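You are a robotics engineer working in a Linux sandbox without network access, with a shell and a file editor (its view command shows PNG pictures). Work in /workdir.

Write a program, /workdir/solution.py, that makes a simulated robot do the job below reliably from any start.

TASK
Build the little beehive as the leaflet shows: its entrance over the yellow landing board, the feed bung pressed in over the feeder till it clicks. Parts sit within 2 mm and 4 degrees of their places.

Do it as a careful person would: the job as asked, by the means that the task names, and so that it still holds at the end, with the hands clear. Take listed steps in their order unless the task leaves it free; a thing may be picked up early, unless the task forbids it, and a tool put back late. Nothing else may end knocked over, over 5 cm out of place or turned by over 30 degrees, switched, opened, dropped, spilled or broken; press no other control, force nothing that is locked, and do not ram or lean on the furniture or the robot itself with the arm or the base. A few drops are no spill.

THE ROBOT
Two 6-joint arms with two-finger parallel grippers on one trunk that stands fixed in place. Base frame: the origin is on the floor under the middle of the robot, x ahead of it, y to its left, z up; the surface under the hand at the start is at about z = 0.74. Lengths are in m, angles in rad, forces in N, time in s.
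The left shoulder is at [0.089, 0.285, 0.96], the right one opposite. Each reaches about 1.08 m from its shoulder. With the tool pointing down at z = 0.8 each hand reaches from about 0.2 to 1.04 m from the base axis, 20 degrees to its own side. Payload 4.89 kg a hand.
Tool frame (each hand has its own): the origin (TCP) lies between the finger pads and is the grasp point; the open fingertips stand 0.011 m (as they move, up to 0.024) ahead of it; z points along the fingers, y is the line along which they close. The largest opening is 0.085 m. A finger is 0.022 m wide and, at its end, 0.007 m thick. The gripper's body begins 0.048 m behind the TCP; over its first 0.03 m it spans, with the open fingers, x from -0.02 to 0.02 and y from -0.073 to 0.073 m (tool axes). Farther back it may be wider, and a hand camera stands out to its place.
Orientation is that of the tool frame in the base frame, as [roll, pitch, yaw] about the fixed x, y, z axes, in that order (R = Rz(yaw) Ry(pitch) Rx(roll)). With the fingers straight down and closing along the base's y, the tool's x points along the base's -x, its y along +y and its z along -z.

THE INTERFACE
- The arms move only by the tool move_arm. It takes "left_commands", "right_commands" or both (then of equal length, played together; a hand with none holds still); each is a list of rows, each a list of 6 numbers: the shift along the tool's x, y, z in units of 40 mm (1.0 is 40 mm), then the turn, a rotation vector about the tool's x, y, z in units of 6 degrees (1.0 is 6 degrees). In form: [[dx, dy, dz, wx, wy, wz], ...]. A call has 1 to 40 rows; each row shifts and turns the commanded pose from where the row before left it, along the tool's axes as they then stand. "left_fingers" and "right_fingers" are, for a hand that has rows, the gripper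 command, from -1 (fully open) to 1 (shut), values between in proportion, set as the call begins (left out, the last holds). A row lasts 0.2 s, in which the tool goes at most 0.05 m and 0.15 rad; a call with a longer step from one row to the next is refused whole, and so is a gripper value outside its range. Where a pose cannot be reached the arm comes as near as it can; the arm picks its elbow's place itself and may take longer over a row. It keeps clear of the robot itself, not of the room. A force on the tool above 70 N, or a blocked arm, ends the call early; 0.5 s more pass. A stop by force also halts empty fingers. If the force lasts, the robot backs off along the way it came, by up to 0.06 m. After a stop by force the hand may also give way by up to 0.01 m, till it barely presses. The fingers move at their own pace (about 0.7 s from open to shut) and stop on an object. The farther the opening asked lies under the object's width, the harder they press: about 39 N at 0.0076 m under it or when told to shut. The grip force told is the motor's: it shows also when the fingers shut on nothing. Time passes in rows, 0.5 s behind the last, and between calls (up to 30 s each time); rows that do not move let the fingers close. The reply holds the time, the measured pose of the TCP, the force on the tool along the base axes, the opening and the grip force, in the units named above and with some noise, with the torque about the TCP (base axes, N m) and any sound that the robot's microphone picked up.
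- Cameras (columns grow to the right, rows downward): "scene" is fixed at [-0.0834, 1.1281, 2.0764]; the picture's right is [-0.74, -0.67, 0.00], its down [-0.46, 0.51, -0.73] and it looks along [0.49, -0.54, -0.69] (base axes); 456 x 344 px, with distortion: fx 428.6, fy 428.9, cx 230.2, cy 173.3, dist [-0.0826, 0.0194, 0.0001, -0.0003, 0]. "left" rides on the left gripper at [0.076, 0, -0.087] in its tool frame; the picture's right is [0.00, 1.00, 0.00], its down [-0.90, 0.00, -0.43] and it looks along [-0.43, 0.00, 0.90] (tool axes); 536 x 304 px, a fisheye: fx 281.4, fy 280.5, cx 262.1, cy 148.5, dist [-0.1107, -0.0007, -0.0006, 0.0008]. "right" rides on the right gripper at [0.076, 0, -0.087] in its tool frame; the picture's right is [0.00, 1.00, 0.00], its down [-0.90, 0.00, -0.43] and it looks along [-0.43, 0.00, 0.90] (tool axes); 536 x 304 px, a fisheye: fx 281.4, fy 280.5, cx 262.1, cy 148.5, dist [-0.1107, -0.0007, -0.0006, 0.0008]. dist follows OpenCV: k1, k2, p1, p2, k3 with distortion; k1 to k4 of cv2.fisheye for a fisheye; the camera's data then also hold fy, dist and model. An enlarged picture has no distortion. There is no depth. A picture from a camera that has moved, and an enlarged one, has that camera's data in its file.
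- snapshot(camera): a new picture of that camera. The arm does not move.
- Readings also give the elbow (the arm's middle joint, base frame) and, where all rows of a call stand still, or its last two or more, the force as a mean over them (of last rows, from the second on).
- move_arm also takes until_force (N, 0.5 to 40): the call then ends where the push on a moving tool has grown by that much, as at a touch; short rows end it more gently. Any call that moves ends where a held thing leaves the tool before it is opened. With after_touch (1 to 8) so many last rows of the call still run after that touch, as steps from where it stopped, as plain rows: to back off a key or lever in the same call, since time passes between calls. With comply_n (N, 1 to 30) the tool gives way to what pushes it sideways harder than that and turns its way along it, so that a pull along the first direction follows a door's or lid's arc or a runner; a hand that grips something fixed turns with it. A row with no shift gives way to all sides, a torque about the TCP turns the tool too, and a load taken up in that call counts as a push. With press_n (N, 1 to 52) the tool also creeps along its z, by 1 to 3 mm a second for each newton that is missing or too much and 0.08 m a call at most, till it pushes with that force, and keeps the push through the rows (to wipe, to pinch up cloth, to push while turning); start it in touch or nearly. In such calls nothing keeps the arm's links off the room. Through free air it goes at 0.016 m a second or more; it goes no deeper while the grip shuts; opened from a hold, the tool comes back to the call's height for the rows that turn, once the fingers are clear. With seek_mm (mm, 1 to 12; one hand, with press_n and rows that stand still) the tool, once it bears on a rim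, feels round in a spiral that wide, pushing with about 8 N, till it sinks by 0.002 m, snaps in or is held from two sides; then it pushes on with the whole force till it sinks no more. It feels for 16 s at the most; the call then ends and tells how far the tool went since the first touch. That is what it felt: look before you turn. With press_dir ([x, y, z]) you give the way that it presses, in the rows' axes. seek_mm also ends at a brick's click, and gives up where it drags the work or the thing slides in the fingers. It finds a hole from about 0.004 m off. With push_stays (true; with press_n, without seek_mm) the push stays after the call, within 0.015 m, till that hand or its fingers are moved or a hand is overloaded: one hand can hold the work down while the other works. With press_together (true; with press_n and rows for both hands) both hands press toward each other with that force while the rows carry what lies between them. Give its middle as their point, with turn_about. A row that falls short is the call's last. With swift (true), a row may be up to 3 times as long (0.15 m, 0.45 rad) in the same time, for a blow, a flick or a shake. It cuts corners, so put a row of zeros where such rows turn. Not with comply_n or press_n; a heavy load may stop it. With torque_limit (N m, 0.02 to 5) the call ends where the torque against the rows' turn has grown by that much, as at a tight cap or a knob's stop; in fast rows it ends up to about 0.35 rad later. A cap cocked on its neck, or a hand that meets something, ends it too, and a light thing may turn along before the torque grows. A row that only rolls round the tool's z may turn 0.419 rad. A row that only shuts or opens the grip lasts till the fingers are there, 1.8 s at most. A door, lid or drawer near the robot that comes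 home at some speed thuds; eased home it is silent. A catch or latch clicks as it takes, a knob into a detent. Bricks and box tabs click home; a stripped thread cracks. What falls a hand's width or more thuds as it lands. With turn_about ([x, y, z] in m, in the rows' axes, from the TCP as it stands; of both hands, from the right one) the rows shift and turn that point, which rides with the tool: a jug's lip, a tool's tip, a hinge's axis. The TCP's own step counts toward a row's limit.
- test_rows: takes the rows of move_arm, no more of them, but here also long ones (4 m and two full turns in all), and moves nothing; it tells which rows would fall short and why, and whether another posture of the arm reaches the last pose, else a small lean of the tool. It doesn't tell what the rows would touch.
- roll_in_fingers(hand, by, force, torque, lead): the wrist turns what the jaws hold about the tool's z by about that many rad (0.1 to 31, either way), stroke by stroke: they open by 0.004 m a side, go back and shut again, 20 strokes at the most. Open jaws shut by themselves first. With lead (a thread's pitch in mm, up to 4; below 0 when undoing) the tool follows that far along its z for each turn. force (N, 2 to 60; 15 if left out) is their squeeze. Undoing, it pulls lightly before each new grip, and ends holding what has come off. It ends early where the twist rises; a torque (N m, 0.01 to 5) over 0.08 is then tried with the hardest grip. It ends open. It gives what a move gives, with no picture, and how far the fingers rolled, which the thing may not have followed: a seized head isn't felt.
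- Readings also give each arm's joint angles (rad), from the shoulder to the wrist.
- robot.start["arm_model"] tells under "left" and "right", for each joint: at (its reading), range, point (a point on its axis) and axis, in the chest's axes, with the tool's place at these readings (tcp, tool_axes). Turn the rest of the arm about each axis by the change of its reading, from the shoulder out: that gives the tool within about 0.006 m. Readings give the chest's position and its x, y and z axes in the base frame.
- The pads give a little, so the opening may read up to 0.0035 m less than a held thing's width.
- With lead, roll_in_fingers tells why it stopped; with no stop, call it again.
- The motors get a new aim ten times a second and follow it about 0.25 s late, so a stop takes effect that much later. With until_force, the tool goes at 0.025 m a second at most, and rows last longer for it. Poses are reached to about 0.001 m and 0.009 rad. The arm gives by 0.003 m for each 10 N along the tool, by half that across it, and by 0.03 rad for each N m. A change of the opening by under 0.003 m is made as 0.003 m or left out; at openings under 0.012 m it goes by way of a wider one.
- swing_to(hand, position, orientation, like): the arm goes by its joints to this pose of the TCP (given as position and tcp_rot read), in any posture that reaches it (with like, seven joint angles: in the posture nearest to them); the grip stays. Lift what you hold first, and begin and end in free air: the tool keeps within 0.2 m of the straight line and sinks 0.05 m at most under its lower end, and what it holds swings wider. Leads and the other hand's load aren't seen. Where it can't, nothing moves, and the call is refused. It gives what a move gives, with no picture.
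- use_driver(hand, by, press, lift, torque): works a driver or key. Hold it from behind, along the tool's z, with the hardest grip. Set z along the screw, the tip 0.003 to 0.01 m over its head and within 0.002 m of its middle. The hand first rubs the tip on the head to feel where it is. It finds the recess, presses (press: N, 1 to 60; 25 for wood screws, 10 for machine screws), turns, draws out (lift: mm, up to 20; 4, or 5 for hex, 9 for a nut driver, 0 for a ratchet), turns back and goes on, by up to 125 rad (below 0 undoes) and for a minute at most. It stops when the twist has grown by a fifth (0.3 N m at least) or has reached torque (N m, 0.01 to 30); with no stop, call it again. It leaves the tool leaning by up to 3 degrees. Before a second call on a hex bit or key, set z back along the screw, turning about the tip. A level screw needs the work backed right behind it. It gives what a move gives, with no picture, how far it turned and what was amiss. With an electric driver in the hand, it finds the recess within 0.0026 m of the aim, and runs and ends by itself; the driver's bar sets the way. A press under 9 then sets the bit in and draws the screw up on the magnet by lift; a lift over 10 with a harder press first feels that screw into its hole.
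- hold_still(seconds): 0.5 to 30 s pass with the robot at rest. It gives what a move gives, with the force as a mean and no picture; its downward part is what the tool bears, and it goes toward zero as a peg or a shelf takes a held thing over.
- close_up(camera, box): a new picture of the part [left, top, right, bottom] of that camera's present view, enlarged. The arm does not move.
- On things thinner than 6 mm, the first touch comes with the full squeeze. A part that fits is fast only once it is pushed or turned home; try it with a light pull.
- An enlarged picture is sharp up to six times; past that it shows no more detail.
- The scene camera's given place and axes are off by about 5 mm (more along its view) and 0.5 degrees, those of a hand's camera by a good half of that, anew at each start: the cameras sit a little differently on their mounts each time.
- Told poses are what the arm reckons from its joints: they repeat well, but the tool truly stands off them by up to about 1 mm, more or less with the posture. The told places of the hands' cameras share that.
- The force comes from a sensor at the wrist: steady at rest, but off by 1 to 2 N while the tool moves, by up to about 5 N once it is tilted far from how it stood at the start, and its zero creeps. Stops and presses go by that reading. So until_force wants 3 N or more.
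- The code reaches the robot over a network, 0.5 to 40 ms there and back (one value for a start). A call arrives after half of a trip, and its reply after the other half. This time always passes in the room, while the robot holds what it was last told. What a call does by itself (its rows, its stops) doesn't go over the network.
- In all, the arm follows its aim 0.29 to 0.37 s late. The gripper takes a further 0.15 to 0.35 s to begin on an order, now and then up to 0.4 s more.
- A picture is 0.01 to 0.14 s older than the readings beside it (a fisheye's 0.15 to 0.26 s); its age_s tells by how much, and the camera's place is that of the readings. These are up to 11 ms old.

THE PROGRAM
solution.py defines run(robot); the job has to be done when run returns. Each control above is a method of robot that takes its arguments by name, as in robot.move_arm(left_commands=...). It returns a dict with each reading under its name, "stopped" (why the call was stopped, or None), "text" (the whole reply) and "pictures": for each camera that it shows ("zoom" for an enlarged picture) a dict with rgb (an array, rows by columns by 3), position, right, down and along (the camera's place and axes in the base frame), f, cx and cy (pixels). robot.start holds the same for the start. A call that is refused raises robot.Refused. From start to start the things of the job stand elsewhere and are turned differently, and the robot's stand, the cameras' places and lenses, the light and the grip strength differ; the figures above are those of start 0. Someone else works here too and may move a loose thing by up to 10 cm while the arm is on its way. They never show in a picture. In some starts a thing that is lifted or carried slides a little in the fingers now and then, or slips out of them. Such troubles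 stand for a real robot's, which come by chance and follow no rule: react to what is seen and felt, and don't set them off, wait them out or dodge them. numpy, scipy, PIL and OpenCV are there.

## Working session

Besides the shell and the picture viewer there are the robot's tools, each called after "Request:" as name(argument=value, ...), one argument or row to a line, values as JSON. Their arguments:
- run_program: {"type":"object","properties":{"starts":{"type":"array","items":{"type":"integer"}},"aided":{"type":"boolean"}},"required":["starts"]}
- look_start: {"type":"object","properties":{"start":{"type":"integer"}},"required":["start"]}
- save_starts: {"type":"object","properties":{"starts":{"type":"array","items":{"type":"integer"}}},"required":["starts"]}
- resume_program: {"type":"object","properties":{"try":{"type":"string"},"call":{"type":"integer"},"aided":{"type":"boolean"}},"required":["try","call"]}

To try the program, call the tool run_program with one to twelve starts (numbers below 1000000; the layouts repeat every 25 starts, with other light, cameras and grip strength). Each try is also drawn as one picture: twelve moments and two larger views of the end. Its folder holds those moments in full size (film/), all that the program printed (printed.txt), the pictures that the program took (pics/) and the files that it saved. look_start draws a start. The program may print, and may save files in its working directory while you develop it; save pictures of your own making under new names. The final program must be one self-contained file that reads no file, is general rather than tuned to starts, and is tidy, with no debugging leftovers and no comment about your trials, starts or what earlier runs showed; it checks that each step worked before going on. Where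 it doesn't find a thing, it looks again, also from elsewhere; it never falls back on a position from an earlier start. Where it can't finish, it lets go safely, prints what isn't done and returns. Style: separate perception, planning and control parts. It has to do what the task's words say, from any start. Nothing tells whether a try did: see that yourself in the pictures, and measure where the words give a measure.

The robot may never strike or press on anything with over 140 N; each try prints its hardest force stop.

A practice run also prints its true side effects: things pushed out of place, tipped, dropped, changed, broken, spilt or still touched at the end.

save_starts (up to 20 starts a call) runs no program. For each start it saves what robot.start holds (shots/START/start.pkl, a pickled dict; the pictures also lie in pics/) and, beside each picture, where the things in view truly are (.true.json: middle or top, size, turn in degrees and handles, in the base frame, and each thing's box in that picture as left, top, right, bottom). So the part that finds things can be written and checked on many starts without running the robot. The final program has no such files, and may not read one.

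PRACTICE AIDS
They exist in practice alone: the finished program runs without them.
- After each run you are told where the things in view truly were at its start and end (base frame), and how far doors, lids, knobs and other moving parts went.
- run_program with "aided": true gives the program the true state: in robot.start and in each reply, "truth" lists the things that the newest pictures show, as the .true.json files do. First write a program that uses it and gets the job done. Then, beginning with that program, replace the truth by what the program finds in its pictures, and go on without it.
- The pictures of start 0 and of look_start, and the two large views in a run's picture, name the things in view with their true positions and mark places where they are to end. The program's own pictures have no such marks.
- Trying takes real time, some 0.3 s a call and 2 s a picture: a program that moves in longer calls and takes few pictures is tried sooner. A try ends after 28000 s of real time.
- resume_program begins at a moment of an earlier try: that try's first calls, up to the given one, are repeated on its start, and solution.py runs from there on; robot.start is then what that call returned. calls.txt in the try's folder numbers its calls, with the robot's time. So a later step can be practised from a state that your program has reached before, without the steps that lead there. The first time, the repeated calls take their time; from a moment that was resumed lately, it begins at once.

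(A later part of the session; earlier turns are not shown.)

```bash
cd /workdir && ls && wc -l src/* dev/*.py && cat build.sh && cat src/10_geometry.py src/20_shape.py src/21_parts.py src/22_catalogue.py
```

```text
build.sh
dev
pics
runs
shots
solution.py
src
start0
   123 src/10_geometry.py
   144 src/20_shape.py
    61 src/21_parts.py
   126 src/22_catalogue.py
   303 src/30_vision.py
   130 src/31_search.py
   152 src/32_scene.py
    60 src/40_kinematics.py
   246 src/41_planner.py
   100 src/50_arms.py
   228 src/51_skills.py
   104 src/60_job.py
    85 dev/base.py
    35 dev/calib0.py
    35 dev/debug.py
    47 dev/dims.py
    20 dev/exp_head.py
    45 dev/load.py
    13 dev/mont.py
    64 dev/pl.py
    20 dev/st.py
    22 dev/v.py
    15 dev/v2.py
    25 dev/v3.py
  2203 total
#!/bin/bash
cd /workdir
if [ "$1" = final ]; then cat src/*.py | grep -v '#DEBUG' > solution.py; else cat src/*.py dev/debug.py > solution.py; fi
python3 -c "import ast;ast.parse(open('/workdir/solution.py').read())"
"""Builds the little beehive of the leaflet with two arms.

The file has five parts: geometry, models of the parts, perception, planning and control.
Poses are 4x4 matrices in the base frame. The hive's frame has x along its long side towards the
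feeder, y from the entrance to the back and z up.
"""
import copy
import dataclasses
import functools
import itertools

import cv2
import numpy as np
from scipy.spatial.transform import Rotation

# ======================================================================================
# Geometry
# ======================================================================================

MM = 0.001
DEG = np.pi / 180
UP = np.array([0.0, 0.0, 1.0])
TOOL_DOWN = np.diag([-1.0, 1.0, -1.0])
TABLE_Z = 0.74
HANDS = ("left", "right")


def unit(v):
    return np.asarray(v, float) / np.linalg.norm(v)


def wrap(angle, period=2 * np.pi):
    return (angle + period / 2) % period - period / 2


def rot(vector):
    return cv2.Rodrigues(np.asarray(vector, float))[0]


def rot_x(angle):
    return rot([angle, 0, 0])


def rot_y(angle):
    return rot([0, angle, 0])


def rot_z(angle):
    return rot([0, 0, angle])


def rot_vector(matrix):
    return Rotation.from_matrix(matrix).as_rotvec()


def pose(position=(0, 0, 0), rotation=None):
    result = np.eye(4)
    result[:3, 3] = position
    if rotation is not None:
        result[:3, :3] = rotation
    return result


def flat_pose(x, y, yaw, z=TABLE_Z):
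    return pose([x, y, z], rot_z(yaw))


def inverse(t):
    return pose(-t[:3, :3].T @ t[:3, 3], t[:3, :3].T)


def apply(t, points):
    return np.asarray(points, float) @ t[:3, :3].T + t[:3, 3]


def shifted(t, shift):
    """The pose moved along the base axes."""
    return pose(t[:3, 3] + shift, t[:3, :3])


def nudged(t, change, pivot=None):
    """The pose shifted by change[:3] and turned by change[3:] about the pivot, in outer axes."""
    pivot = t[:3, 3] if pivot is None else pivot
    turn = rot(change[3:])
    return pose(pivot + turn @ (t[:3, 3] - pivot) + change[:3], turn @ t[:3, :3])


def yaw_of(t):
    return np.arctan2(t[1, 0], t[0, 0])


def tilt_of(t):
    return np.arccos(np.clip(t[2, 2], -1, 1))


def turn_between(a, b):
    return np.linalg.norm(rot_vector(a[:3, :3].T @ b[:3, :3]))


def distance(a, b):
    return np.linalg.norm(a[:3, 3] - b[:3, 3])


def blend(a, b, share):
    turn = rot_vector(a[:3, :3].T @ b[:3, :3])
    return pose(a[:3, 3] + share * (b[:3, 3] - a[:3, 3]), a[:3, :3] @ rot(share * turn))


def box_corners(low, high):
    return np.array(list(itertools.product(*zip(low, high))))


def rays_hit_boxes(starts, ends, low, high):
    """Which of the segments from starts to ends pass through any of the boxes."""
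    way = np.broadcast_to(ends, starts.shape) - starts
    way = np.where(np.abs(way) < 1e-9, 1e-9, way)
    enter, leave = 0.0, 1.0
    for k in range(3):
        a, b = ((side[:, k, None] - starts[:, k]) / way[:, k] for side in (low, high))
        enter, leave = np.maximum(enter, np.minimum(a, b)), np.minimum(leave, np.maximum(a, b))
    return (enter < leave).any(0)


# ======================================================================================
# Models of the parts
# ======================================================================================


class Shape:
    """A part made of boxes (x0, x1, y0, y1, z0, z1, material) and upright cylinders
    (x, y, radius, z0, z1, material), with round holes (x, y, radius, z0, z1). All in mm."""

    def __init__(self, boxes=(), cylinders=(), holes=(), spacing=3.0):
        self.boxes = list(boxes)
        self.cylinders = [(np.array(c[:5]) * MM, c[5]) for c in cylinders]
        self.holes = [np.array(h) * MM for h in holes]
        self.box_low = np.array([b[0:6:2] for b in boxes], float).reshape(-1, 3) * MM
        self.box_high = np.array([b[1:6:2] for b in boxes], float).reshape(-1, 3) * MM
        self.box_material = [b[6] for b in boxes]
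        lows, highs = list(self.box_low), list(self.box_high)
        for (x, y, r, z0, z1), _ in self.cylinders:
            for a, b in ((0.96, 0.25), (0.25, 0.96), (0.82, 0.55), (0.55, 0.82)):
                lows.append([x - a * r, y - b * r, z0])
                highs.append([x + a * r, y + b * r, z1])
        self.low, self.high = np.array(lows), np.array(highs)
        self.corners = box_corners(self.low.min(0), self.high.max(0))
        self.centre = self.corners.mean(0)
        self.radius = np.linalg.norm(self.corners[0] - self.centre)
        self.spacing = spacing * MM

    def material_at(self, points):
        """The material at each point, '' in the air. Later boxes lie over earlier ones."""
        result = np.full(len(points), "", dtype="U8")
        for low, high, material in zip(self.box_low, self.box_high, self.box_material):
            result[((points > low) & (points < high)).all(1)] = material
        for (x, y, r, z0, z1), material in self.cylinders + [(h, "") for h in self.holes]:
            within = np.hypot(points[:, 0] - x, points[:, 1] - y) < r
            result[within & (points[:, 2] > z0) & (points[:, 2] < z1)] = material
        return result

    def edges(self):
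        """Points and tangents along the creases and the borders between colours."""
        points, tangents, firsts, seconds = [], [], [], []
        axes, spacing = np.eye(3), self.spacing
        for (low, high), k in itertools.product(zip(self.box_low, self.box_high), range(3)):
            i, j = (k + 1) % 3, (k + 2) % 3
            count = int((high[k] - low[k]) / spacing)
            along = low[k] + (np.arange(count) + 0.5) * (high[k] - low[k]) / max(count, 1)
            for a, b, t in itertools.product((low[i], high[i]), (low[j], high[j]), along):
                points.append(a * axes[i] + b * axes[j] + t * axes[k])
                tangents.append(axes[k]), firsts.append(axes[i]), seconds.append(axes[j])
        for x, y, r, z0, z1 in [c for c, _ in self.cylinders] + self.holes:
            angles = np.linspace(0, 2 * np.pi, max(16, int(4 * np.pi * r / spacing)), endpoint=False)
            for z, angle in itertools.product((z0, z1), angles):
                out = np.array([np.cos(angle), np.sin(angle), 0])
                points.append(np.array([x, y, z]) + r * out)
                tangents.append(np.cross(UP, out)), firsts.append(out), seconds.append(UP)
        points, tangents, firsts, seconds = map(np.array, (points, tangents, firsts, seconds))
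        around = np.array([self.material_at(points + 0.05 * MM * (a * firsts + b * seconds))
                           for a, b in ((1, 1), (1, -1), (-1, -1), (-1, 1))])
        solid = around != ""
        flush = (solid.sum(0) == 2) & (solid[0] != solid[2])
        one_colour = ((around == np.sort(around, axis=0)[-1]) | ~solid).all(0)
        keep = np.flatnonzero(solid.any(0) & ~solid.all(0) & ~(flush & one_colour))
        grain = np.where(np.abs(tangents[keep]) > 0.999, 0.8 * spacing, 0.3 * MM)
        keys = np.c_[np.round(points[keep] / grain), np.round(tangents[keep])]
        keep = keep[np.sort(np.unique(keys, axis=0, return_index=True)[1])]
        return points[keep], tangents[keep]

    def skin(self):
        """Points spread over the faces, with their normals and materials."""
        points, normals = [], []
        for (low, high), k, sign in itertools.product(zip(self.box_low, self.box_high), range(3), (-1, 1)):
            counts = np.maximum(1, ((high - low) / (2.5 * self.spacing)).astype(int))
            ticks = [low[i] + (np.arange(counts[i]) + 0.5) * (high[i] - low[i]) / counts[i] for i in range(3)]
            ticks[k] = [high[k] if sign > 0 else low[k]]
            points += itertools.product(*ticks)
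            normals += [sign * np.eye(3)[k]] * (len(points) - len(normals))
        for ((x, y, r, z0, z1), _), angle in itertools.product(self.cylinders, np.arange(12) * np.pi / 6):
            out = np.array([np.cos(angle), np.sin(angle), 0])
            for share, z, normal in ((0.6, z1, UP), (0.6, z0, -UP), (1.0, (z0 + z1) / 2, out)):
                points.append(np.array([x, y, z]) + share * r * out)
                normals.append(normal)
        points, normals = np.array(points), np.array(normals)
        materials = self.material_at(points - 0.05 * MM * normals)
        keep = (materials != "") & (self.material_at(points + 0.05 * MM * normals) == "")
        return points[keep], normals[keep], materials[keep]

    def patches(self, eye):
        """Points on the faces that are seen from the eye, and their materials."""
        points, normals, materials = self.skin
        sight = eye - points
        seen = (sight * normals).sum(1) > 0.3 * np.linalg.norm(sight, axis=1)
        seen[seen] = ~self.hides(points[seen], eye, -0.15 * MM)
        return points[seen], materials[seen]

    def outline(self, eye):
        """Edge points and their tangents that are seen from the eye, all in the part's frame."""
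        points, tangents = [self.edges[0]], [self.edges[1]]
        for (x, y, r, z0, z1), _ in self.cylinders:
            away = np.hypot(eye[0] - x, eye[1] - y)
            if away > 1.5 * r:
                heights = np.arange(z0 + 1.5 * MM, z1 - MM, 1.5 * MM)
                for side in (-1, 1):
                    angle = np.arctan2(eye[1] - y, eye[0] - x) + side * np.arccos(r / away)
                    rim = np.array([x + r * np.cos(angle), y + r * np.sin(angle), 0])
                    points.append(rim + np.outer(heights, UP))
                    tangents.append(np.tile(UP, (len(heights), 1)))
        points, tangents = np.vstack(points), np.vstack(tangents)
        seen = ~self.hides(points, eye, -0.15 * MM)
        return points[seen], tangents[seen]

    def hides(self, points, eye, margin=0.0):
        return rays_hit_boxes(points, eye, self.low - margin, self.high + margin)


def gap(a, place_a, b, place_b, enough=0.05):
    """About how far two shapes are apart, below 0 where they overlap. Only exact up to `enough`."""
    relative = inverse(place_a) @ place_b
    corners = apply(relative, b.corners)
    apart = np.maximum(corners.min(0) - a.high, a.low - corners.max(0)).max(1)
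    near = apart < enough
    if not near.any():
        return apart.min()
    turn = relative[:3, :3]
    axes = np.vstack([np.eye(3), turn.T, np.cross(np.eye(3)[:, None], turn.T).reshape(9, 3)])
    lengths = np.linalg.norm(axes, axis=1)
    axes = (axes[lengths > 1e-3] / lengths[lengths > 1e-3, None]).T
    middle_a, middle_b = (a.low + a.high)[near] / 2 @ axes, apply(relative, (b.low + b.high) / 2) @ axes
    half_a, half_b = (a.high - a.low)[near] / 2 @ np.abs(axes), (b.high - b.low) / 2 @ np.abs(turn.T @ axes)
    return (np.abs(middle_a[:, None] - middle_b) - half_a[:, None] - half_b).max(2).min()


def height_over_table(shape, place):
    """How far the shape's lowest point is over the table."""
    upward = place[2, :3]
    return np.minimum(shape.low * upward, shape.high * upward).sum(1).min() + place[2, 3] - TABLE_Z


def mirrored(boxes, axis):
    """The boxes together with their mirror images along the axis."""
    images = [b[:2 * axis] + (-b[2 * axis + 1], -b[2 * axis]) + b[2 * axis + 2:] for b in boxes]
    return list(boxes) + images


FLOOR = Shape([(-97, 97, -67, 67, 0, 14, "wood"), (-91.5, -7.5, -105, -67, 0, 14, "yellow"),
               (-70, 18, -22, 22, 13, 14, "black"), (-84, -77, -54, 54, 14, 20, "wood"),
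               (25.5, 84, -54, 54, 14, 20, "wood")] + mirrored([(-77, 25.5, 29.2, 54, 14, 20, "wood")], 1))
MESH = Shape([(-50, 50, -28, 28, 0, 4, "steel"), (-44, 44, -22, 22, 3, 4, "grid"), (-19, 19, -3, 3, 4, 18, "steel")])
BODY = Shape(mirrored([(85, 97, -67, 67, 0, 110, "blue")], 0)
             + mirrored([(-85, 85, 61.5, 67, 95, 110, "blue"), (-85, 85, 55, 67, 16, 95, "blue"),
                         (-85, -71.5, 55, 61.5, 95, 110, "wood"), (-52.5, -35.5, 55, 61.5, 95, 110, "wood"),
                         (-16.5, 0.5, 55, 61.5, 95, 110, "wood"), (19.5, 85, 55, 61.5, 95, 110, "wood"),
                         (30.4, 34.2, 51, 55, 7, 104, "wood"), (41.8, 45.6, 51, 55, 7, 104, "wood")], 1)
             + [(-85, 85, 55, 67, 0, 16, "blue"), (-85, -67.5, -67, -55, 0, 16, "blue"),
                (-31.5, 85, -67, -55, 0, 16, "blue"),
                (-83.6, -77.3, -74, -67, 0, 51, "wood"), (-21.7, -15.4, -74, -67, 0, 51, "wood"),
                (-83.6, -71.3, -78, -74, 0, 50, "wood"), (-27.7, -15.4, -78, -74, 0, 50, "wood")])
SLIDE = Shape([(-27, 27, -3, 3, 0, 74, "red"), (-8.7, 8.7, -20, -3, 56, 74, "red")]
              + [(x - 0.9, x + 0.9, -3, 3, 4, 16, "slot") for x in np.linspace(-15, 15, 7)], spacing=2)
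DIVISION = Shape([(-3, 3, -54, 54, 0, 97, "wood"), (-3, 3, -34, 34, 62, 90, "zinc")]
                 + mirrored([(-3, 3, 3, 29, z - 2.1, z + 2.1, "black") for z in (68, 76, 84)], 1))
FEEDER = Shape(mirrored([(16, 19, -52, 52, 3, 96, "white")], 0) + mirrored([(-16, 16, 49, 52, 3, 96, "white")], 1)
               + [(-16, 16, -3, 3, 76, 96, "white"), (-17.5, 17.5, -50.5, 50.5, 0, 3, "white")])
FRAME = Shape([(-9, 9, -60.5, 60.5, 73, 81, "wood"), (-1, 1, -42, 42, 6, 73, "wax"), (-7.5, 7.5, -42, 42, 0, 6, "wood")]
              + mirrored([(-7.5, 7.5, 42, 48, 0, 73, "wood")], 1))
CROWN = Shape([(-97, 97, -67, 67, 4, 10, "wood"), (-84, 84, -54, 54, 0, 4, "wood"), (0, 12, -58, 58, 10, 30, "wood")]
              + mirrored([(88, 97, -58, 58, 10, 30, "wood")], 0) + mirrored([(-97, 97, 58, 67, 10, 30, "wood")], 1),
              holes=[(-44, 0, 7.2, -1, 10), (60.2, 0, 14.3, -1, 10)])
BUNG = Shape(cylinders=[(0, 0, 14, 0, 11, "wood"), (0, 0, 17.8, 11, 26.7, "brown")], spacing=2)
PLUG = Shape(cylinders=[(0, 0, 4.6, 0, 8, "wax"), (0, 0, 6.8, 8, 17.5, "wood"), (0, 0, 10.8, 17.5, 34.8, "orange")],
             spacing=2)
ROOF = Shape([(-106, 106, -76, 76, 0, 30, "green"), (-60, 60, -7, 7, 30, 48, "wood")])
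RACK = Shape([(-107, 107, -48, 48, 0, 8, "wood")]
             + [(x - 3, x + 3, -50, 50, 8, 22, "wood") for x in (-104, -89, -61.5, -38.5, -15.5, 7.5, 30.5, 53.5, 80, 96)])
BLOCK = Shape([(-24, 24, -50, 50, 0, 24, "wood")], cylinders=[(0, 22, 14.6, 23, 24.1, "black"), (0, -28, 7.5, 23, 24.1, "black")])
LEAFLET_FOOT = Shape([(0, 8, -212, 212, 0, 1, "white")])
LEAFLET = Shape([(25 * k, 200 - 25 * k, -212, 212, 0, 68 * (k + 1), "white") for k in range(4)])


def fingertip_ahead(opening):
    """How far the fingertips stand ahead of the TCP; the fingers swing on links."""
    return np.sqrt(0.0575 ** 2 - (opening / 2 - 0.0055) ** 2) - 0.033


@functools.lru_cache(maxsize=None)
def _hand_shape(opening_mm, with_camera):
    half, tip = opening_mm / 2, fingertip_ahead(opening_mm * MM) / MM
    knuckle = max(half + 32, 64)
    finger = [(-11, 11, half, half + 7.5, tip - 38, tip), (-8, 8, half + 7.5, half + 13.5, tip - 38, tip - 6),
              (-13, 13, half + 1, half + 22, tip - 45, tip - 33), (-14, 14, half, half + 32, tip - 58, tip - 38),
              (-20, 20, half * 0.6, knuckle, -78, tip - 54)]
    trunk = [(-20, 20, -38, 38, -78, -50), (-38, 38, -45, 45, -142, -72), (-45, 45, -45, 45, -190, -142),
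             (-60, 60, -60, 60, -305, -190)]
    camera = [(58, 104, -22, 22, -122, -78), (30, 70, -12, 12, -135, -100)] if with_camera else []
    return Shape([box + ("hand",) for box in mirrored(finger, 1) + trunk + camera])


def hand_shape(opening, with_camera=True):
    """The gripper and the wrist in the tool's frame."""
    return _hand_shape(int(round(opening / MM)), with_camera)


CAMERA_IN_TOOL = pose([0.076, 0, -0.087], rot_y(-25.5 * DEG) @ rot_z(90 * DEG))


@dataclasses.dataclass(eq=False)
class Grip:
    """A way to hold a part. Only a `balanced` grip can lift it; the others can drag it.
    A `shallow` grip is taken with the fingertips right down on the part."""
    tool: np.ndarray
    width: float
    opening: float
    cost: float
    balanced: bool
    shallow: bool


def pinch(point, closing, width, play=12, tilts=(0, 15, 30, 45), down=(0, 0, -1), cost=0.0, balanced=True,
          shallow=False):
    """Grips that close along `closing` on something `width` mm wide. They come from `down`, or tilted
    from it about the closing line, and their fingertips go as deep as the point (mm)."""
    grips, down = [], np.array(down, float)
    for tilt, side in itertools.product({sign * t * DEG for t in tilts for sign in (1, -1)}, (1, -1)):
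        across = side * np.array(closing, float)
        along = rot(tilt * across) @ down
        tip = (np.array(point) - down * (11 * abs(np.sin(tilt)) + 6 * np.cos(tilt)) + 6 * along) * MM
        tool = pose(tip - along * fingertip_ahead(width * MM), np.c_[np.cross(across, along), across, along])
        effort = cost + 3 * tilt ** 2 + abs(tilt) * (6 if shallow else 1)
        grips.append(Grip(tool, width * MM, min(width + play, 85) * MM, effort, balanced, shallow))
    return grips


def pinch_round(height, width):
    closings = [(np.cos(angle), np.sin(angle), 0) for angle in np.arange(6) * np.pi / 6]
    return [grip for closing in closings for grip in pinch((0, 0, height), closing, width, tilts=(0, 15, 30))]


def lying(shape, rotation=None, lift=0.0):
    """The shape's pose over the table's top when it rests on it, turned like this, with its middle at the origin."""
    place = pose(rotation=rotation)
    middle = apply(place, shape.centre)
    return shifted(place, [-middle[0], -middle[1], lift - height_over_table(shape, shifted(place, TABLE_Z * UP))])


@dataclasses.dataclass(eq=False)
class Kind:
    """A kind of part. `turns` is in how many turns about its z it looks the same; `rests` are the ways it lies."""
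    name: str
    shape: Shape
    turns: int = 1
    grips: list = ()
    rests: list = ()
    mass: float = 0.0

    def __post_init__(self):
        self.rests = list(self.rests) or [lying(self.shape)]

    def alike(self, place):
        return [place @ pose(rotation=rot_z(2 * np.pi * k / self.turns)) for k in range(self.turns)]


X, Y, ROUND = (1, 0, 0), (0, 1, 0), 12
RACK_BED = 8 * MM

HIVE_FLOOR = Kind("floor", FLOOR, mass=0.23, grips=sum(
    [pinch((2, y, 14.6), Y, 24.8, tilts=(0, 10), shallow=True) for y in (-41.6, 41.6)]
    + [pinch((x, y, 14.6), Y, 24.8, balanced=False, shallow=True) for x in (-56, 2) for y in (-41.6, 41.6)]
    + [pinch((x, y, 14.6), X, width, balanced=False, shallow=True) for x, width in ((54.7, 58.5), (-80.5, 7))
       for y in (-10, 10)], []))
MESH_SCREEN = Kind("mesh screen", MESH, 2, pinch((0, 0, 6), Y, 6, tilts=(0, 15, 30)))
HIVE_BODY = Kind("body", BODY, mass=0.45, grips=sum(
    [pinch((0, y, 80), Y, 12, play=20) for y in (-61, 61)]
    + [pinch((x, 0, 80), X, 12, play=20, cost=0.6) for x in (-91, 91)]
    + [pinch((x, y, 85), Y, 12, play=20, balanced=False) for x in (-62, 62) for y in (-61, 61)]
    + [pinch((x, y, 85), X, 12, play=20, balanced=False) for x in (-91, 91) for y in (-30, 30)], []))
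ENTRANCE_SLIDE = Kind("entrance slide", SLIDE, grips=sum(
    [pinch((0, y, z), X, 54, play, (0, 15, 30), (0, -1, 0), abs(z - 32) / 20 + (y + 7) / 8 + 2 / play)
     for y in (-7, -3.5) for z in (14, 24, 32, 42) for play in (7, 14)]
    + [pinch((0, y, 58), X, 17.4, tilts=(0, 10, 20), cost=(-16 - y) / 10) for y in (-16, -19)]
    + [pinch((0, -5, 65), X, 17.4, down=Y, tilts=(0, 25, 50), cost=1)], []),
    rests=[lying(SLIDE, rot_x(tilt * DEG)) for tilt in (73, 50, 95, -90)] + [lying(SLIDE, lift=RACK_BED)])
DIVISION_BOARD = Kind("division board", DIVISION, 2, pinch((0, 0, 80), X, 6, tilts=(0, 15, 30)),
                      [lying(DIVISION, lift=RACK_BED)])
FONDANT_FEEDER = Kind("feeder", FEEDER, 2, pinch((0, 0, 78), Y, 6, 16, tilts=(0, 10)))
WAX_FRAME = Kind("wax frame", FRAME, 2, pinch((0, 0, 73), X, 18, 10, tilts=(0, 15, 30)), [lying(FRAME, lift=RACK_BED)])
CROWN_BOARD = Kind("crown board", CROWN, grips=pinch((6, 0, 12.5), X, 12, 16, tilts=(0, 15, 30)))
FEED_BUNG = Kind("feed bung", BUNG, ROUND, pinch_round(14, 35.6))
CELL_PLUG = Kind("cell plug", PLUG, ROUND, pinch_round(21, 21.6))
HIVE_ROOF = Kind("roof", ROOF, 2, pinch((0, 0, 32), Y, 14, 16)
                 + sum([pinch((x, 0, 32), Y, 14, 16, balanced=False) for x in (-45, 45)], []))
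FRAME_RACK, BUNG_BLOCK, LEAFLET_STAND = Kind("rack", RACK), Kind("bung block", BLOCK), Kind("leaflet", LEAFLET)

RACK_SLOTS = [(DIVISION_BOARD, 88), (WAX_FRAME, 42), (WAX_FRAME, -4), (WAX_FRAME, -50)]
FULL_RACK = Shape(RACK.boxes + [(b[0] + x, b[1] + x, b[2], b[3], b[4] + 8, b[5] + 8, b[6])
                                for kind, x in RACK_SLOTS for b in kind.shape.boxes])


@dataclasses.dataclass
class Step:
    """A step of the leaflet: the part goes to `seat` (mm) in the frame of the part `host`, coming down
    the last `depth` mm within it. It may be let go up to `drop` mm above its seat.
    A part that `covers` its host hides it from the hand's camera."""
    kind: Kind
    host: Kind
    seat: tuple
    depth: float
    drop: float = 0.0
    covers: bool = False
    stand_off: tuple = (0, 0, 0)
    press: float = 0.0

    def goals(self, host):
        return self.kind.alike(host @ pose(np.array(self.seat) * MM))


STEPS = [
    Step(MESH_SCREEN, HIVE_FLOOR, (-25.8, 0, 14), 6),
    Step(HIVE_BODY, HIVE_FLOOR, (0, 0, 14), 6),
    Step(ENTRANCE_SLIDE, HIVE_BODY, (-49.5, -70.5, 0), 51, stand_off=(0, -6, 0)),
    Step(DIVISION_BOARD, HIVE_BODY, (38, 0, 6), 104),
    Step(FONDANT_FEEDER, HIVE_BODY, (65.4, 0, 6), 104),
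    Step(WAX_FRAME, HIVE_BODY, (10, 0, 22), 88, 11),
    Step(WAX_FRAME, HIVE_BODY, (-26, 0, 22), 88, 11),
    Step(WAX_FRAME, HIVE_BODY, (-62, 0, 22), 88, 11),
    Step(CROWN_BOARD, HIVE_BODY, (0, 0, 106), 4, covers=True),
    Step(FEED_BUNG, CROWN_BOARD, (60.2, 0, -1), 11, press=0.75),
    Step(CELL_PLUG, CROWN_BOARD, (-44, 0, -7.5), 17.5, press=0.4),
    Step(HIVE_ROOF, CROWN_BOARD, (0, 0, 8), 22, covers=True),
]
```

```bash
cd /workdir && cat src/30_vision.py src/31_search.py
```

```text
# ======================================================================================
# Perception: pictures and fitting models to their edges
# ======================================================================================


# Colour of each material against the table's: log red/green, log green/blue and log brightness,
# then how far each of the three may stray.
TONES = {
    "table": (0.0, 0.0, 0.0, 0.05, 0.07, 0.6), "wood": (0.09, 0.07, 0.0, 0.055, 0.085, 0.7),
    "orange": (0.37, 0.48, -0.15, 0.12, 0.16, 0.7), "red": (0.67, 0.03, -0.4, 0.17, 0.14, 0.8),
    "slot": (0.58, 0.0, -0.8, 0.25, 0.15, 0.5), "brown": (0.21, 0.06, -0.5, 0.06, 0.08, 0.4),
    "white": (-0.13, -0.13, 0.3, 0.045, 0.06, 0.7), "blue": (-0.38, -0.35, -0.4, 0.12, 0.12, 0.8),
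    "green": (-0.4, 0.02, -0.5, 0.11, 0.12, 0.7), "yellow": (0.04, 0.77, -0.1, 0.08, 0.2, 0.7),
    "wax": (0.18, 0.75, -0.7, 0.13, 0.35, 0.9), "steel": (-0.19, -0.24, 0.3, 0.05, 0.06, 0.6),
    "grid": (-0.18, -0.21, 0.0, 0.045, 0.055, 0.5), "black": (0.02, 0.03, -1.0, 0.18, 0.25, 0.45),
    "zinc": (0.0, 0.0, -0.6, 0.15, 0.2, 0.6),
}


class Camera:
    """What has been learnt about a camera: how it sits on its mount and how it sees the table."""

    def __init__(self):
        self.mount = np.eye(4)
        self.table_tone = np.array([0.21, 0.32, 0.0])


class View:
    """A picture with the place of its camera."""

    def __init__(self, picture, source, hand=None, tool=None, opening=0.0):
        self.source, self.hand, self.tool, self.opening = source, hand, tool, opening
        axes = np.array([picture["right"], picture["down"], picture["along"]], float).T
        self.told = pose(picture["position"], Rotation.from_matrix(axes).as_matrix())
        self.focal = np.array([picture["f"], picture.get("fy", picture["f"])])
        self.middle = np.array([picture["cx"], picture["cy"]])
        self.model, self.dist = picture.get("model"), picture.get("dist")
        self.rgb = picture.get("rgb")
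        self.hidden = []
        self._gradients = {}

    @property
    def camera(self):
        return self.told @ self.source.mount

    @property
    def eye(self):
        return self.camera[:3, 3]

    def project(self, points, camera=None):
        local = apply(inverse(self.camera if camera is None else camera), points)
        flat, depth = local[..., :2], local[..., 2:]
        if self.model == "fisheye":
            radius = np.linalg.norm(flat, axis=-1, keepdims=True) + 1e-12
            angle = np.minimum(np.arctan2(radius, depth), 1.6)
            flat = flat / radius * angle * (1 + sum(k * angle ** (2 * i + 2) for i, k in enumerate(self.dist)))
        else:
            flat = flat / np.maximum(depth, 1e-4)
            if self.model == "radial":
                square = np.minimum((flat ** 2).sum(-1, keepdims=True), 2.0)
                flat = flat * (1 + self.dist[0] * square + self.dist[1] * square ** 2)
        return flat * self.focal + self.middle

    def covers(self, pixels, border=3):
        rows, columns = self.rgb.shape[:2]
        inside = (pixels > border).all(-1) & (pixels < [columns - 1 - border, rows - 1 - border]).all(-1)
        if self.model == "fisheye":
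            inside &= np.linalg.norm((pixels - self.middle) / self.focal, axis=-1) < 0.88
        return inside

    def sees(self, points, skip=None):
        """Which points are in the picture and not behind any of the things in `hidden`."""
        seen = self.covers(self.project(points))
        for shape, place in self.hidden:
            if shape is not skip and seen.any():
                back = inverse(place)
                seen[seen] = ~shape.hides(apply(back, points[seen]), apply(back, self.eye), MM)
        return seen

    def slant(self, point):
        """How far from straight down the camera looks at the point."""
        return np.arccos(unit(self.eye - point)[2])

    def pixels_per_metre(self, point):
        local = apply(inverse(self.camera), point)
        return self.focal[0] / (np.linalg.norm(local) if self.model == "fisheye" else max(local[2], 0.02))

    def gradients(self, blur):
        """Column and row gradients of the logarithm of each colour."""
        blur = max(0.8, round(blur * 2) / 2)
        if blur not in self._gradients:
            image = np.log(cv2.GaussianBlur(self.rgb.astype(np.float32), (0, 0), blur) + 0.2 * self.rgb.mean())
            grey = image.mean(2, keepdims=True)
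            image = (grey + 2.0 * (image - grey)).astype(np.float32)
            self._gradients[blur] = [cv2.Sobel(image, cv2.CV_32F, *d, ksize=1) * blur for d in ((1, 0), (0, 1))]
        return self._gradients[blur]

    def tones(self):
        """The picture as log red/green, log green/blue and log brightness against the usual one."""
        image = np.log(cv2.GaussianBlur(self.rgb.astype(np.float32), (0, 0), 0.9) + 3)
        rows, columns = image.shape[:2]
        brightness = image.mean(2)
        brightness -= np.percentile(brightness[:3 * rows // 4, columns // 6:5 * columns // 6], 60)
        return np.dstack([image[..., 0] - image[..., 1], image[..., 1] - image[..., 2], brightness])

    def likeness(self, tones, material):
        """From 0 to 1, how well tones of this picture match the material."""
        usual, stray = np.reshape(TONES[material], (2, 3))
        off = (tones - np.float32(self.source.table_tone + usual)) / np.float32(stray)
        return np.exp(np.square(off) @ np.full(3, -0.5, np.float32))


def sample(image, pixels):
    """Bilinear samples of the image at pixels of the shape (rows, columns, 2)."""
    return cv2.remap(image, np.ascontiguousarray(pixels, np.float32), None, cv2.INTER_LINEAR)


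class EdgeProfiles:
    """Edge strength across each visible model edge of one part in one view."""
    STEP = 0.5

    def __init__(self, view, shape, place, reach, most=1500):
        self.view = view
        points, tangents = shape.outline(apply(inverse(place), view.eye))
        seen = view.sees(apply(place, points), skip=shape)
        seen = np.flatnonzero(seen)[::seen.sum() // most + 1]
        points, tangents = points[seen], tangents[seen]
        pixels = view.project(apply(place, points))
        along = view.project(apply(place, points + MM * tangents)) - pixels
        self.scale = view.pixels_per_metre(apply(place, shape.centre))
        length = np.linalg.norm(along, axis=1)
        long_enough = length > 0.25 * MM * self.scale
        self.points, self.tangents, self.pixels = points[long_enough], tangents[long_enough], pixels[long_enough]
        along = along[long_enough] / length[long_enough, None]
        self.normals = along[:, ::-1] * [1, -1]
        half = int(max(reach * self.scale, 3) / self.STEP) + 1
        self.offsets = np.arange(-half, half + 1) * self.STEP
        self.strength = np.zeros((len(self.points), len(self.offsets)), np.float32)
        if len(self.points):
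            gx, gy = view.gradients(0.2 * MM * self.scale)
            line = self.pixels[:, None] + self.offsets[:, None] * self.normals[:, None]
            spread = max(1.0, 0.8 * MM * self.scale)
            nx, ny = self.normals[:, 0, None, None], self.normals[:, 1, None, None]
            across = sum(nx * sample(gx, line + k * spread * along[:, None])
                         + ny * sample(gy, line + k * spread * along[:, None]) for k in (-1, 0, 1)) / 3
            self.strength = np.linalg.norm(across, axis=2)
        self._find_peaks()

    def _find_peaks(self):
        before, here, after = self.strength[:, :-2], self.strength[:, 1:-1], self.strength[:, 2:]
        is_peak = (here > before) & (here >= after) & (here > 0.015)
        self.peak_weight = np.where(is_peak, here ** 2 / (here ** 2 + 0.06 ** 2), 0.0)
        bend = np.minimum(before - 2 * here + after, -1e-9)
        self.peak_offset = self.offsets[1:-1] + self.STEP * np.clip(0.5 * (before - after) / bend, -1, 1)

    def moved(self, place, camera=None):
        """How far each edge point lies along its normal from where it was sampled, in pixels."""
        return ((self.view.project(apply(place, self.points), camera) - self.pixels) * self.normals).sum(1)

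    def pull(self, moved, spread):
        """For each edge point the offset of the picture's edge that it belongs to, and a weight."""
        sigma = max(spread * self.scale, 0.6)
        weights = self.peak_weight * np.exp(-0.5 * ((self.peak_offset - moved[:, None]) / sigma) ** 2)
        total = weights.sum(1)
        return (weights * self.peak_offset).sum(1) / (total + 1e-9), total / (total + 0.25), sigma

    def equations(self, moved_at, x, spread):
        """Normal equations for the step from x that brings the edge points onto the picture's edges."""
        moved, slopes = slopes_of(moved_at, x)
        target, weight, sigma = self.pull(moved, spread)
        weighted = slopes * weight * 0.25 / sigma ** 2
        return weighted @ slopes.T, weighted @ (target - moved)

    def closeness(self, spread):
        """For each edge point and offset, from 0 to 1, how clearly the picture has an edge near there."""
        sigma = max(spread * self.scale, 0.7) / self.STEP
        padded = np.pad(self.peak_weight, ((0, 0), (1, 1)))
        result = padded.copy()
        for k in range(1, min(int(2.5 * sigma) + 1, padded.shape[1])):
            faded = padded * np.exp(-0.5 * (k / sigma) ** 2)
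            result[:, k:] = np.maximum(result[:, k:], faded[:, :-k])
            result[:, :-k] = np.maximum(result[:, :-k], faded[:, k:])
        return result

    def look_up(self, table, moved):
        columns = np.clip(np.round((moved - self.offsets[0]) / self.STEP).astype(int), 0, len(self.offsets) - 1)
        return table[np.arange(len(table)), columns]


SCHEDULE = ((3 * MM, 1.0 * MM), (2 * MM, 0.5 * MM))


def leeway_of(shifts, turns):
    """How far a pose may be off: three shifts in mm and three turns in degrees."""
    return np.r_[np.multiply(shifts, MM), np.multiply(turns, DEG)]


STANDING = leeway_of((9, 9, 0.15), (0.05, 0.05, 6))
STANDING_NEAR = leeway_of((3, 3, 0.15), (0.05, 0.05, 2))


def slopes_of(moved_at, x):
    moved = moved_at(x)
    return moved, np.array([moved_at(x + d) - moved for d in 1e-5 * np.eye(len(x))]) / 1e-5


def likeliest_change(profiles, placed, leeway):
    """Tries many changes within the leeway, then ever nearer to the best, with the edges' motion taken as linear."""
    random = np.random.default_rng(0)
    motions = [slopes_of(lambda x: edges.moved(placed(x)), np.zeros(6)) for edges in profiles]
    tries = np.vstack([np.zeros(6), random.uniform(-1, 1, (3000, 6))])
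    for spread, scatter in ((1.2 * MM, 0.12), (0.8 * MM, 0.05), (0.5 * MM, 0.0)):
        score = sum(edges.look_up(edges.closeness(spread), moved + (tries * leeway) @ slopes).sum(1)
                    for edges, (moved, slopes) in zip(profiles, motions))
        best = tries[np.argsort(-score * (1 - 0.01 * (tries ** 2).sum(1)))[:25]]
        tries = np.vstack([best, np.repeat(best, 40, axis=0) + scatter * random.normal(size=(1000, 6))])
    return best[0] * leeway


def edge_quality(shape, place, views):
    """From about 0 for chance to 1, how well the shape's edges lie on those of the pictures."""
    here, chance = [], []
    for edges in (EdgeProfiles(view, shape, place, 5 * MM) for view in views):
        table = edges.closeness(0.5 * MM)
        here.extend(edges.look_up(table, np.zeros(len(table))))
        chance.extend(table.mean(1))
    return (np.mean(here) - np.mean(chance)) / (1 - np.mean(chance)) if len(here) > 12 else 0.0


def fit_pose(shape, start, views, leeway, pivot=None, axes=np.eye(3)):
    """The pose within the leeway of start at which the shape's edges lie on those of the pictures.

    The leeway counts along the axes and about the pivot."""
    pivot = apply(start, shape.centre) if pivot is None else pivot

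    def placed(x):
        return nudged(start, np.r_[axes @ x[:3], axes @ x[3:]], pivot)

    reach = min(np.linalg.norm(leeway[:3]) + shape.radius * leeway[3:].max(), 25 * MM)
    change = likeliest_change([EdgeProfiles(view, shape, start, reach, most=350) for view in views], placed, leeway)
    for reach, spread in SCHEDULE:
        profiles = [EdgeProfiles(view, shape, placed(change), reach) for view in views]
        for _ in range(5):
            normal, right = np.diag(leeway ** -2.0), -change / leeway ** 2
            for edges in profiles:
                matrix, vector = edges.equations(lambda x: edges.moved(placed(x)), change, spread)
                normal, right = normal + matrix, right + vector
            change = change + 1.3 * np.linalg.solve(normal, right)
    return placed(change)


def calibrate(standing, views):
    """Corrects how the hand cameras sit on their mounts, from pictures of parts that stand on the table.

    standing: a list of [shape, pose]; the poses are refined along with the cameras."""
    sources = list({id(view.source): view.source for view in views}.values())
    leeway = np.r_[np.tile([3 * MM, 3 * MM, 6 * MM, 0.4 * DEG, 0.4 * DEG, 0.4 * DEG], len(sources)),
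                   np.tile([20 * MM, 20 * MM, 10 * DEG], len(standing))]
    mounts, places = [source.mount for source in sources], [place for _, place in standing]

    def mounted(c, x):
        return mounts[c] @ pose(x[:3], rot(x[3:]))

    def placed(k, x):
        return nudged(places[k], np.array([x[0], x[1], 0, 0, 0, x[2]]))

    change = np.zeros(len(leeway))
    for reach, spread in ((9 * MM, 4 * MM), (7 * MM, 3 * MM), (5 * MM, 2 * MM)) + SCHEDULE + SCHEDULE[-1:]:
        pairs = []
        for (k, (shape, place)), view in itertools.product(enumerate(standing), views):
            if view.covers(view.project(apply(place, shape.centre))) and view.slant(place[:3, 3]) < 50 * DEG:
                c = sources.index(view.source)
                slots = np.r_[6 * c + np.arange(6), 6 * len(sources) + 3 * k + np.arange(3)]
                pairs.append((EdgeProfiles(view, shape, place, reach), c, k, slots))
        for _ in range(3):
            normal, right = np.diag(leeway ** -2.0), -change / leeway ** 2
            for edges, c, k, slots in pairs:
                matrix, vector = edges.equations(
                    lambda x: edges.moved(placed(k, x[6:]), edges.view.told @ mounted(c, x[:6])), change[slots], spread)
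                normal[np.ix_(slots, slots)] += matrix
                right[slots] += vector
            change = change + 1.3 * np.linalg.solve(normal, right)
        for c, source in enumerate(sources):
            source.mount = mounted(c, change[6 * c:6 * c + 6])
        for k, entry in enumerate(standing):
            entry[1] = placed(k, change[6 * len(sources) + 3 * k:])


def colour_match(shape, place, views):
    """From 0 to 1, how well the faces of the shape have their colours in the pictures."""
    matches = {}
    for view in views:
        points, materials = shape.patches(apply(inverse(place), view.eye))
        points = apply(place, points)
        seen = view.sees(points, skip=shape)
        for material in np.unique(materials[seen]):
            tones = sample(view.tones, view.project(points[seen & (materials == material)])[None])[0]
            matches.setdefault(material, []).extend(view.likeness(tones, material))
    weights = [np.sqrt(len(values)) for values in matches.values()]
    return np.average([np.mean(values) for values in matches.values()], weights=weights) if matches else 0.0


# ======================================================================================
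# Perception: searching an area for a part
# ======================================================================================


def table_tone(views):
    """The usual colour of the table's top in these pictures."""
    spots = np.array(list(itertools.product(np.arange(0.68, 1.0, 0.01), np.arange(-0.5, 0.5, 0.01), [TABLE_Z])))
    tones = np.vstack([sample(view.tones, view.project(spots[view.sees(spots)])[None])[0] for view in views])
    tone = np.median(tones, axis=0)
    for width in (0.1, 0.06, 0.04):
        tone = np.median(tones[np.abs(tones - tone)[:, :2].max(1) < width], axis=0)
    return tone * [1, 1, 0]


class Overlay:
    """Pictures laid over each other on level planes. What stands at a plane's height comes out sharp."""
    CELL = 3 * MM
    LEVEL = 4 * MM
    DIRECTIONS = 12

    def __init__(self, views, low, high, margin=0.14):
        self.views, self.pad = views, int(margin / self.CELL)
        self.origin = np.asarray(low[:2]) - self.pad * self.CELL
        quarter = np.ceil(((np.asarray(high[:2]) - low[:2]) / self.CELL + 2 * self.pad) / 4).astype(int)
        self.size = 4 * quarter - 2 * self.pad
        self.grid = self.origin + self.CELL * np.indices(4 * quarter).transpose(1, 2, 0)
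        self.coarse_grid = self.origin + self.CELL * (4 * np.indices(quarter).transpose(1, 2, 0) + 1.5)
        self.masks = [self._clear_pixels(view) for view in views]
        self.tensors = [self._edge_tensor(view) for view in views]
        for name, kept in (("_plane", 4), ("_likeness", 6), ("_edges", 40), ("edge", 150), ("colour", 60)):
            setattr(self, name, functools.lru_cache(maxsize=kept)(getattr(self, name)))

    @staticmethod
    def _clear_pixels(view):
        mask = np.ascontiguousarray(view.covers(np.indices(view.rgb.shape[1::-1]).T), np.float32)
        for shape, place in view.hidden:
            for low, high in zip(shape.low, shape.high):
                points = apply(place, list(itertools.product(*np.linspace(low, high, 3).T)))
                points = points[apply(inverse(view.camera), points)[:, 2] > 0.01]
                if len(points):
                    cv2.fillConvexPoly(mask, cv2.convexHull(view.project(points).astype(np.int32)), 0)
        return cv2.erode(mask, np.ones((5, 5)))

    def _edge_tensor(self, view):
        scale = view.focal[0] / max(0.1, view.eye[2] - TABLE_Z)
        gx, gy = view.gradients(1.2 * MM * scale)
        tensor = np.dstack([(gx * gx).sum(2), (gx * gy).sum(2), (gy * gy).sum(2)])
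        tensor /= tensor[..., :1] + tensor[..., 2:] + 0.12 ** 2
        return cv2.GaussianBlur(tensor, (0, 0), 1.5 * MM * scale)

    def _plane(self, level):
        """For each view: where the plane's cells are in the picture, and how much the view counts there."""
        height = TABLE_Z + level * self.LEVEL
        points = np.dstack([self.coarse_grid, np.full(self.coarse_grid.shape[:2], height)])
        pixels, weights = [], []
        for view, mask in zip(self.views, self.masks):
            steepness = abs(view.eye[2] - height) / np.linalg.norm(points - view.eye, axis=2)
            pixels.append(cv2.resize(view.project(points).astype(np.float32), None, fx=4, fy=4))
            weights.append(sample(mask, pixels[-1]) * cv2.resize(steepness.astype(np.float32) ** 6, None, fx=4, fy=4))
        total = sum(weights) + 0.01
        return [(p, w / total) for p, w in zip(pixels, weights)]

    def _likeness(self, material):
        return [view.likeness(view.tones, material) for view in self.views]

    def colour(self, level, material):
        return sum(weight * sample(image, pixels) for image, (pixels, weight) in zip(self._likeness(material), self._plane(level)))

    def _edges(self, level):
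        """Edge strength times the cosine and the sine of twice the direction of the edge's normal."""
        cosine, sine = 0, 0
        for tensor, (pixels, weight) in zip(self.tensors, self._plane(level)):
            a, b, c = cv2.split(sample(tensor, pixels))
            (ux, vx), (uy, vy) = (cv2.split(np.gradient(pixels, axis=k)) for k in (0, 1))
            xx, yy = a * ux * ux + 2 * b * ux * vx + c * vx * vx, a * uy * uy + 2 * b * uy * vy + c * vy * vy
            xy = a * ux * uy + b * (ux * vy + uy * vx) + c * vx * vy
            share = weight * (a + c) / (xx + yy + 1e-9)
            cosine, sine = cosine + share * (xx - yy), sine + share * 2 * xy
        return cosine, sine

    def edge(self, level, direction):
        cosine, sine = self._edges(level)
        angle = 2 * np.pi * direction / self.DIRECTIONS
        return np.maximum(0, -float(np.cos(angle)) * cosine - float(np.sin(angle)) * sine)

    def _template(self, shape, rest):
        eye = apply(inverse(rest), [0, 0, 50.0])
        points, tangents = shape.outline(eye)
        tangents = tangents @ rest[:3, :3].T
        level = np.flatnonzero(np.abs(tangents[:, 2]) < 0.7)
        level = level[np.linspace(0, len(level) - 1, min(90, len(level))).astype(int)]
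        edges = apply(rest, points[level]), np.arctan2(tangents[level, 1], tangents[level, 0])
        points, materials = shape.patches(eye)
        chosen = []
        for material in np.unique(materials):
            same = np.flatnonzero(materials == material)
            chosen.extend(same[np.linspace(0, len(same) - 1, int(2 * np.sqrt(len(same)))).astype(int)])
        return edges, (apply(rest, points[chosen]), materials[chosen])

    def _gather(self, maps, points):
        total = np.zeros(self.size, np.float32)
        cells = np.clip(self.pad + np.round(points[:, :2] / self.CELL).astype(int), 0, 2 * self.pad)
        for image, (i, j) in zip(maps, cells):
            total += image[i:i + self.size[0], j:j + self.size[1]]
        return total / len(points)

    def candidates(self, shape, rest, yaws, count):
        """The likeliest poses of the shape, lying like `rest` (a pose over the table) but turned by any of yaws."""
        (edge_points, headings), (patch_points, materials) = self._template(shape, rest)
        edge_levels, patch_levels = (np.round(p[:, 2] / self.LEVEL).astype(int) for p in (edge_points, patch_points))
        for level in np.unique(np.r_[edge_levels, patch_levels]):
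            self._edges(level), [self.colour(level, m) for m in materials[patch_levels == level]]
        colours = [self.colour(level, material) for level, material in zip(patch_levels, materials)]
        best, best_yaw = np.zeros(self.size, np.float32), np.zeros(self.size)
        for yaw in yaws:
            directions = np.round((headings + yaw) / np.pi * self.DIRECTIONS).astype(int) % self.DIRECTIONS
            edges = [self.edge(level, direction) for level, direction in zip(edge_levels, directions)]
            score = self._gather(edges, edge_points @ rot_z(yaw).T) * self._gather(colours, patch_points @ rot_z(yaw).T)
            best_yaw[score > best] = yaw
            best = np.maximum(best, score)
        found = []
        for _ in range(count):
            i, j = np.unravel_index(best.argmax(), best.shape)
            if best[i, j] > 0:
                found.append((float(best[i, j]), flat_pose(*self.grid[i + self.pad, j + self.pad], best_yaw[i, j]) @ rest))
            best[max(0, i - 5):i + 6, max(0, j - 5):j + 6] = 0
        return found
```

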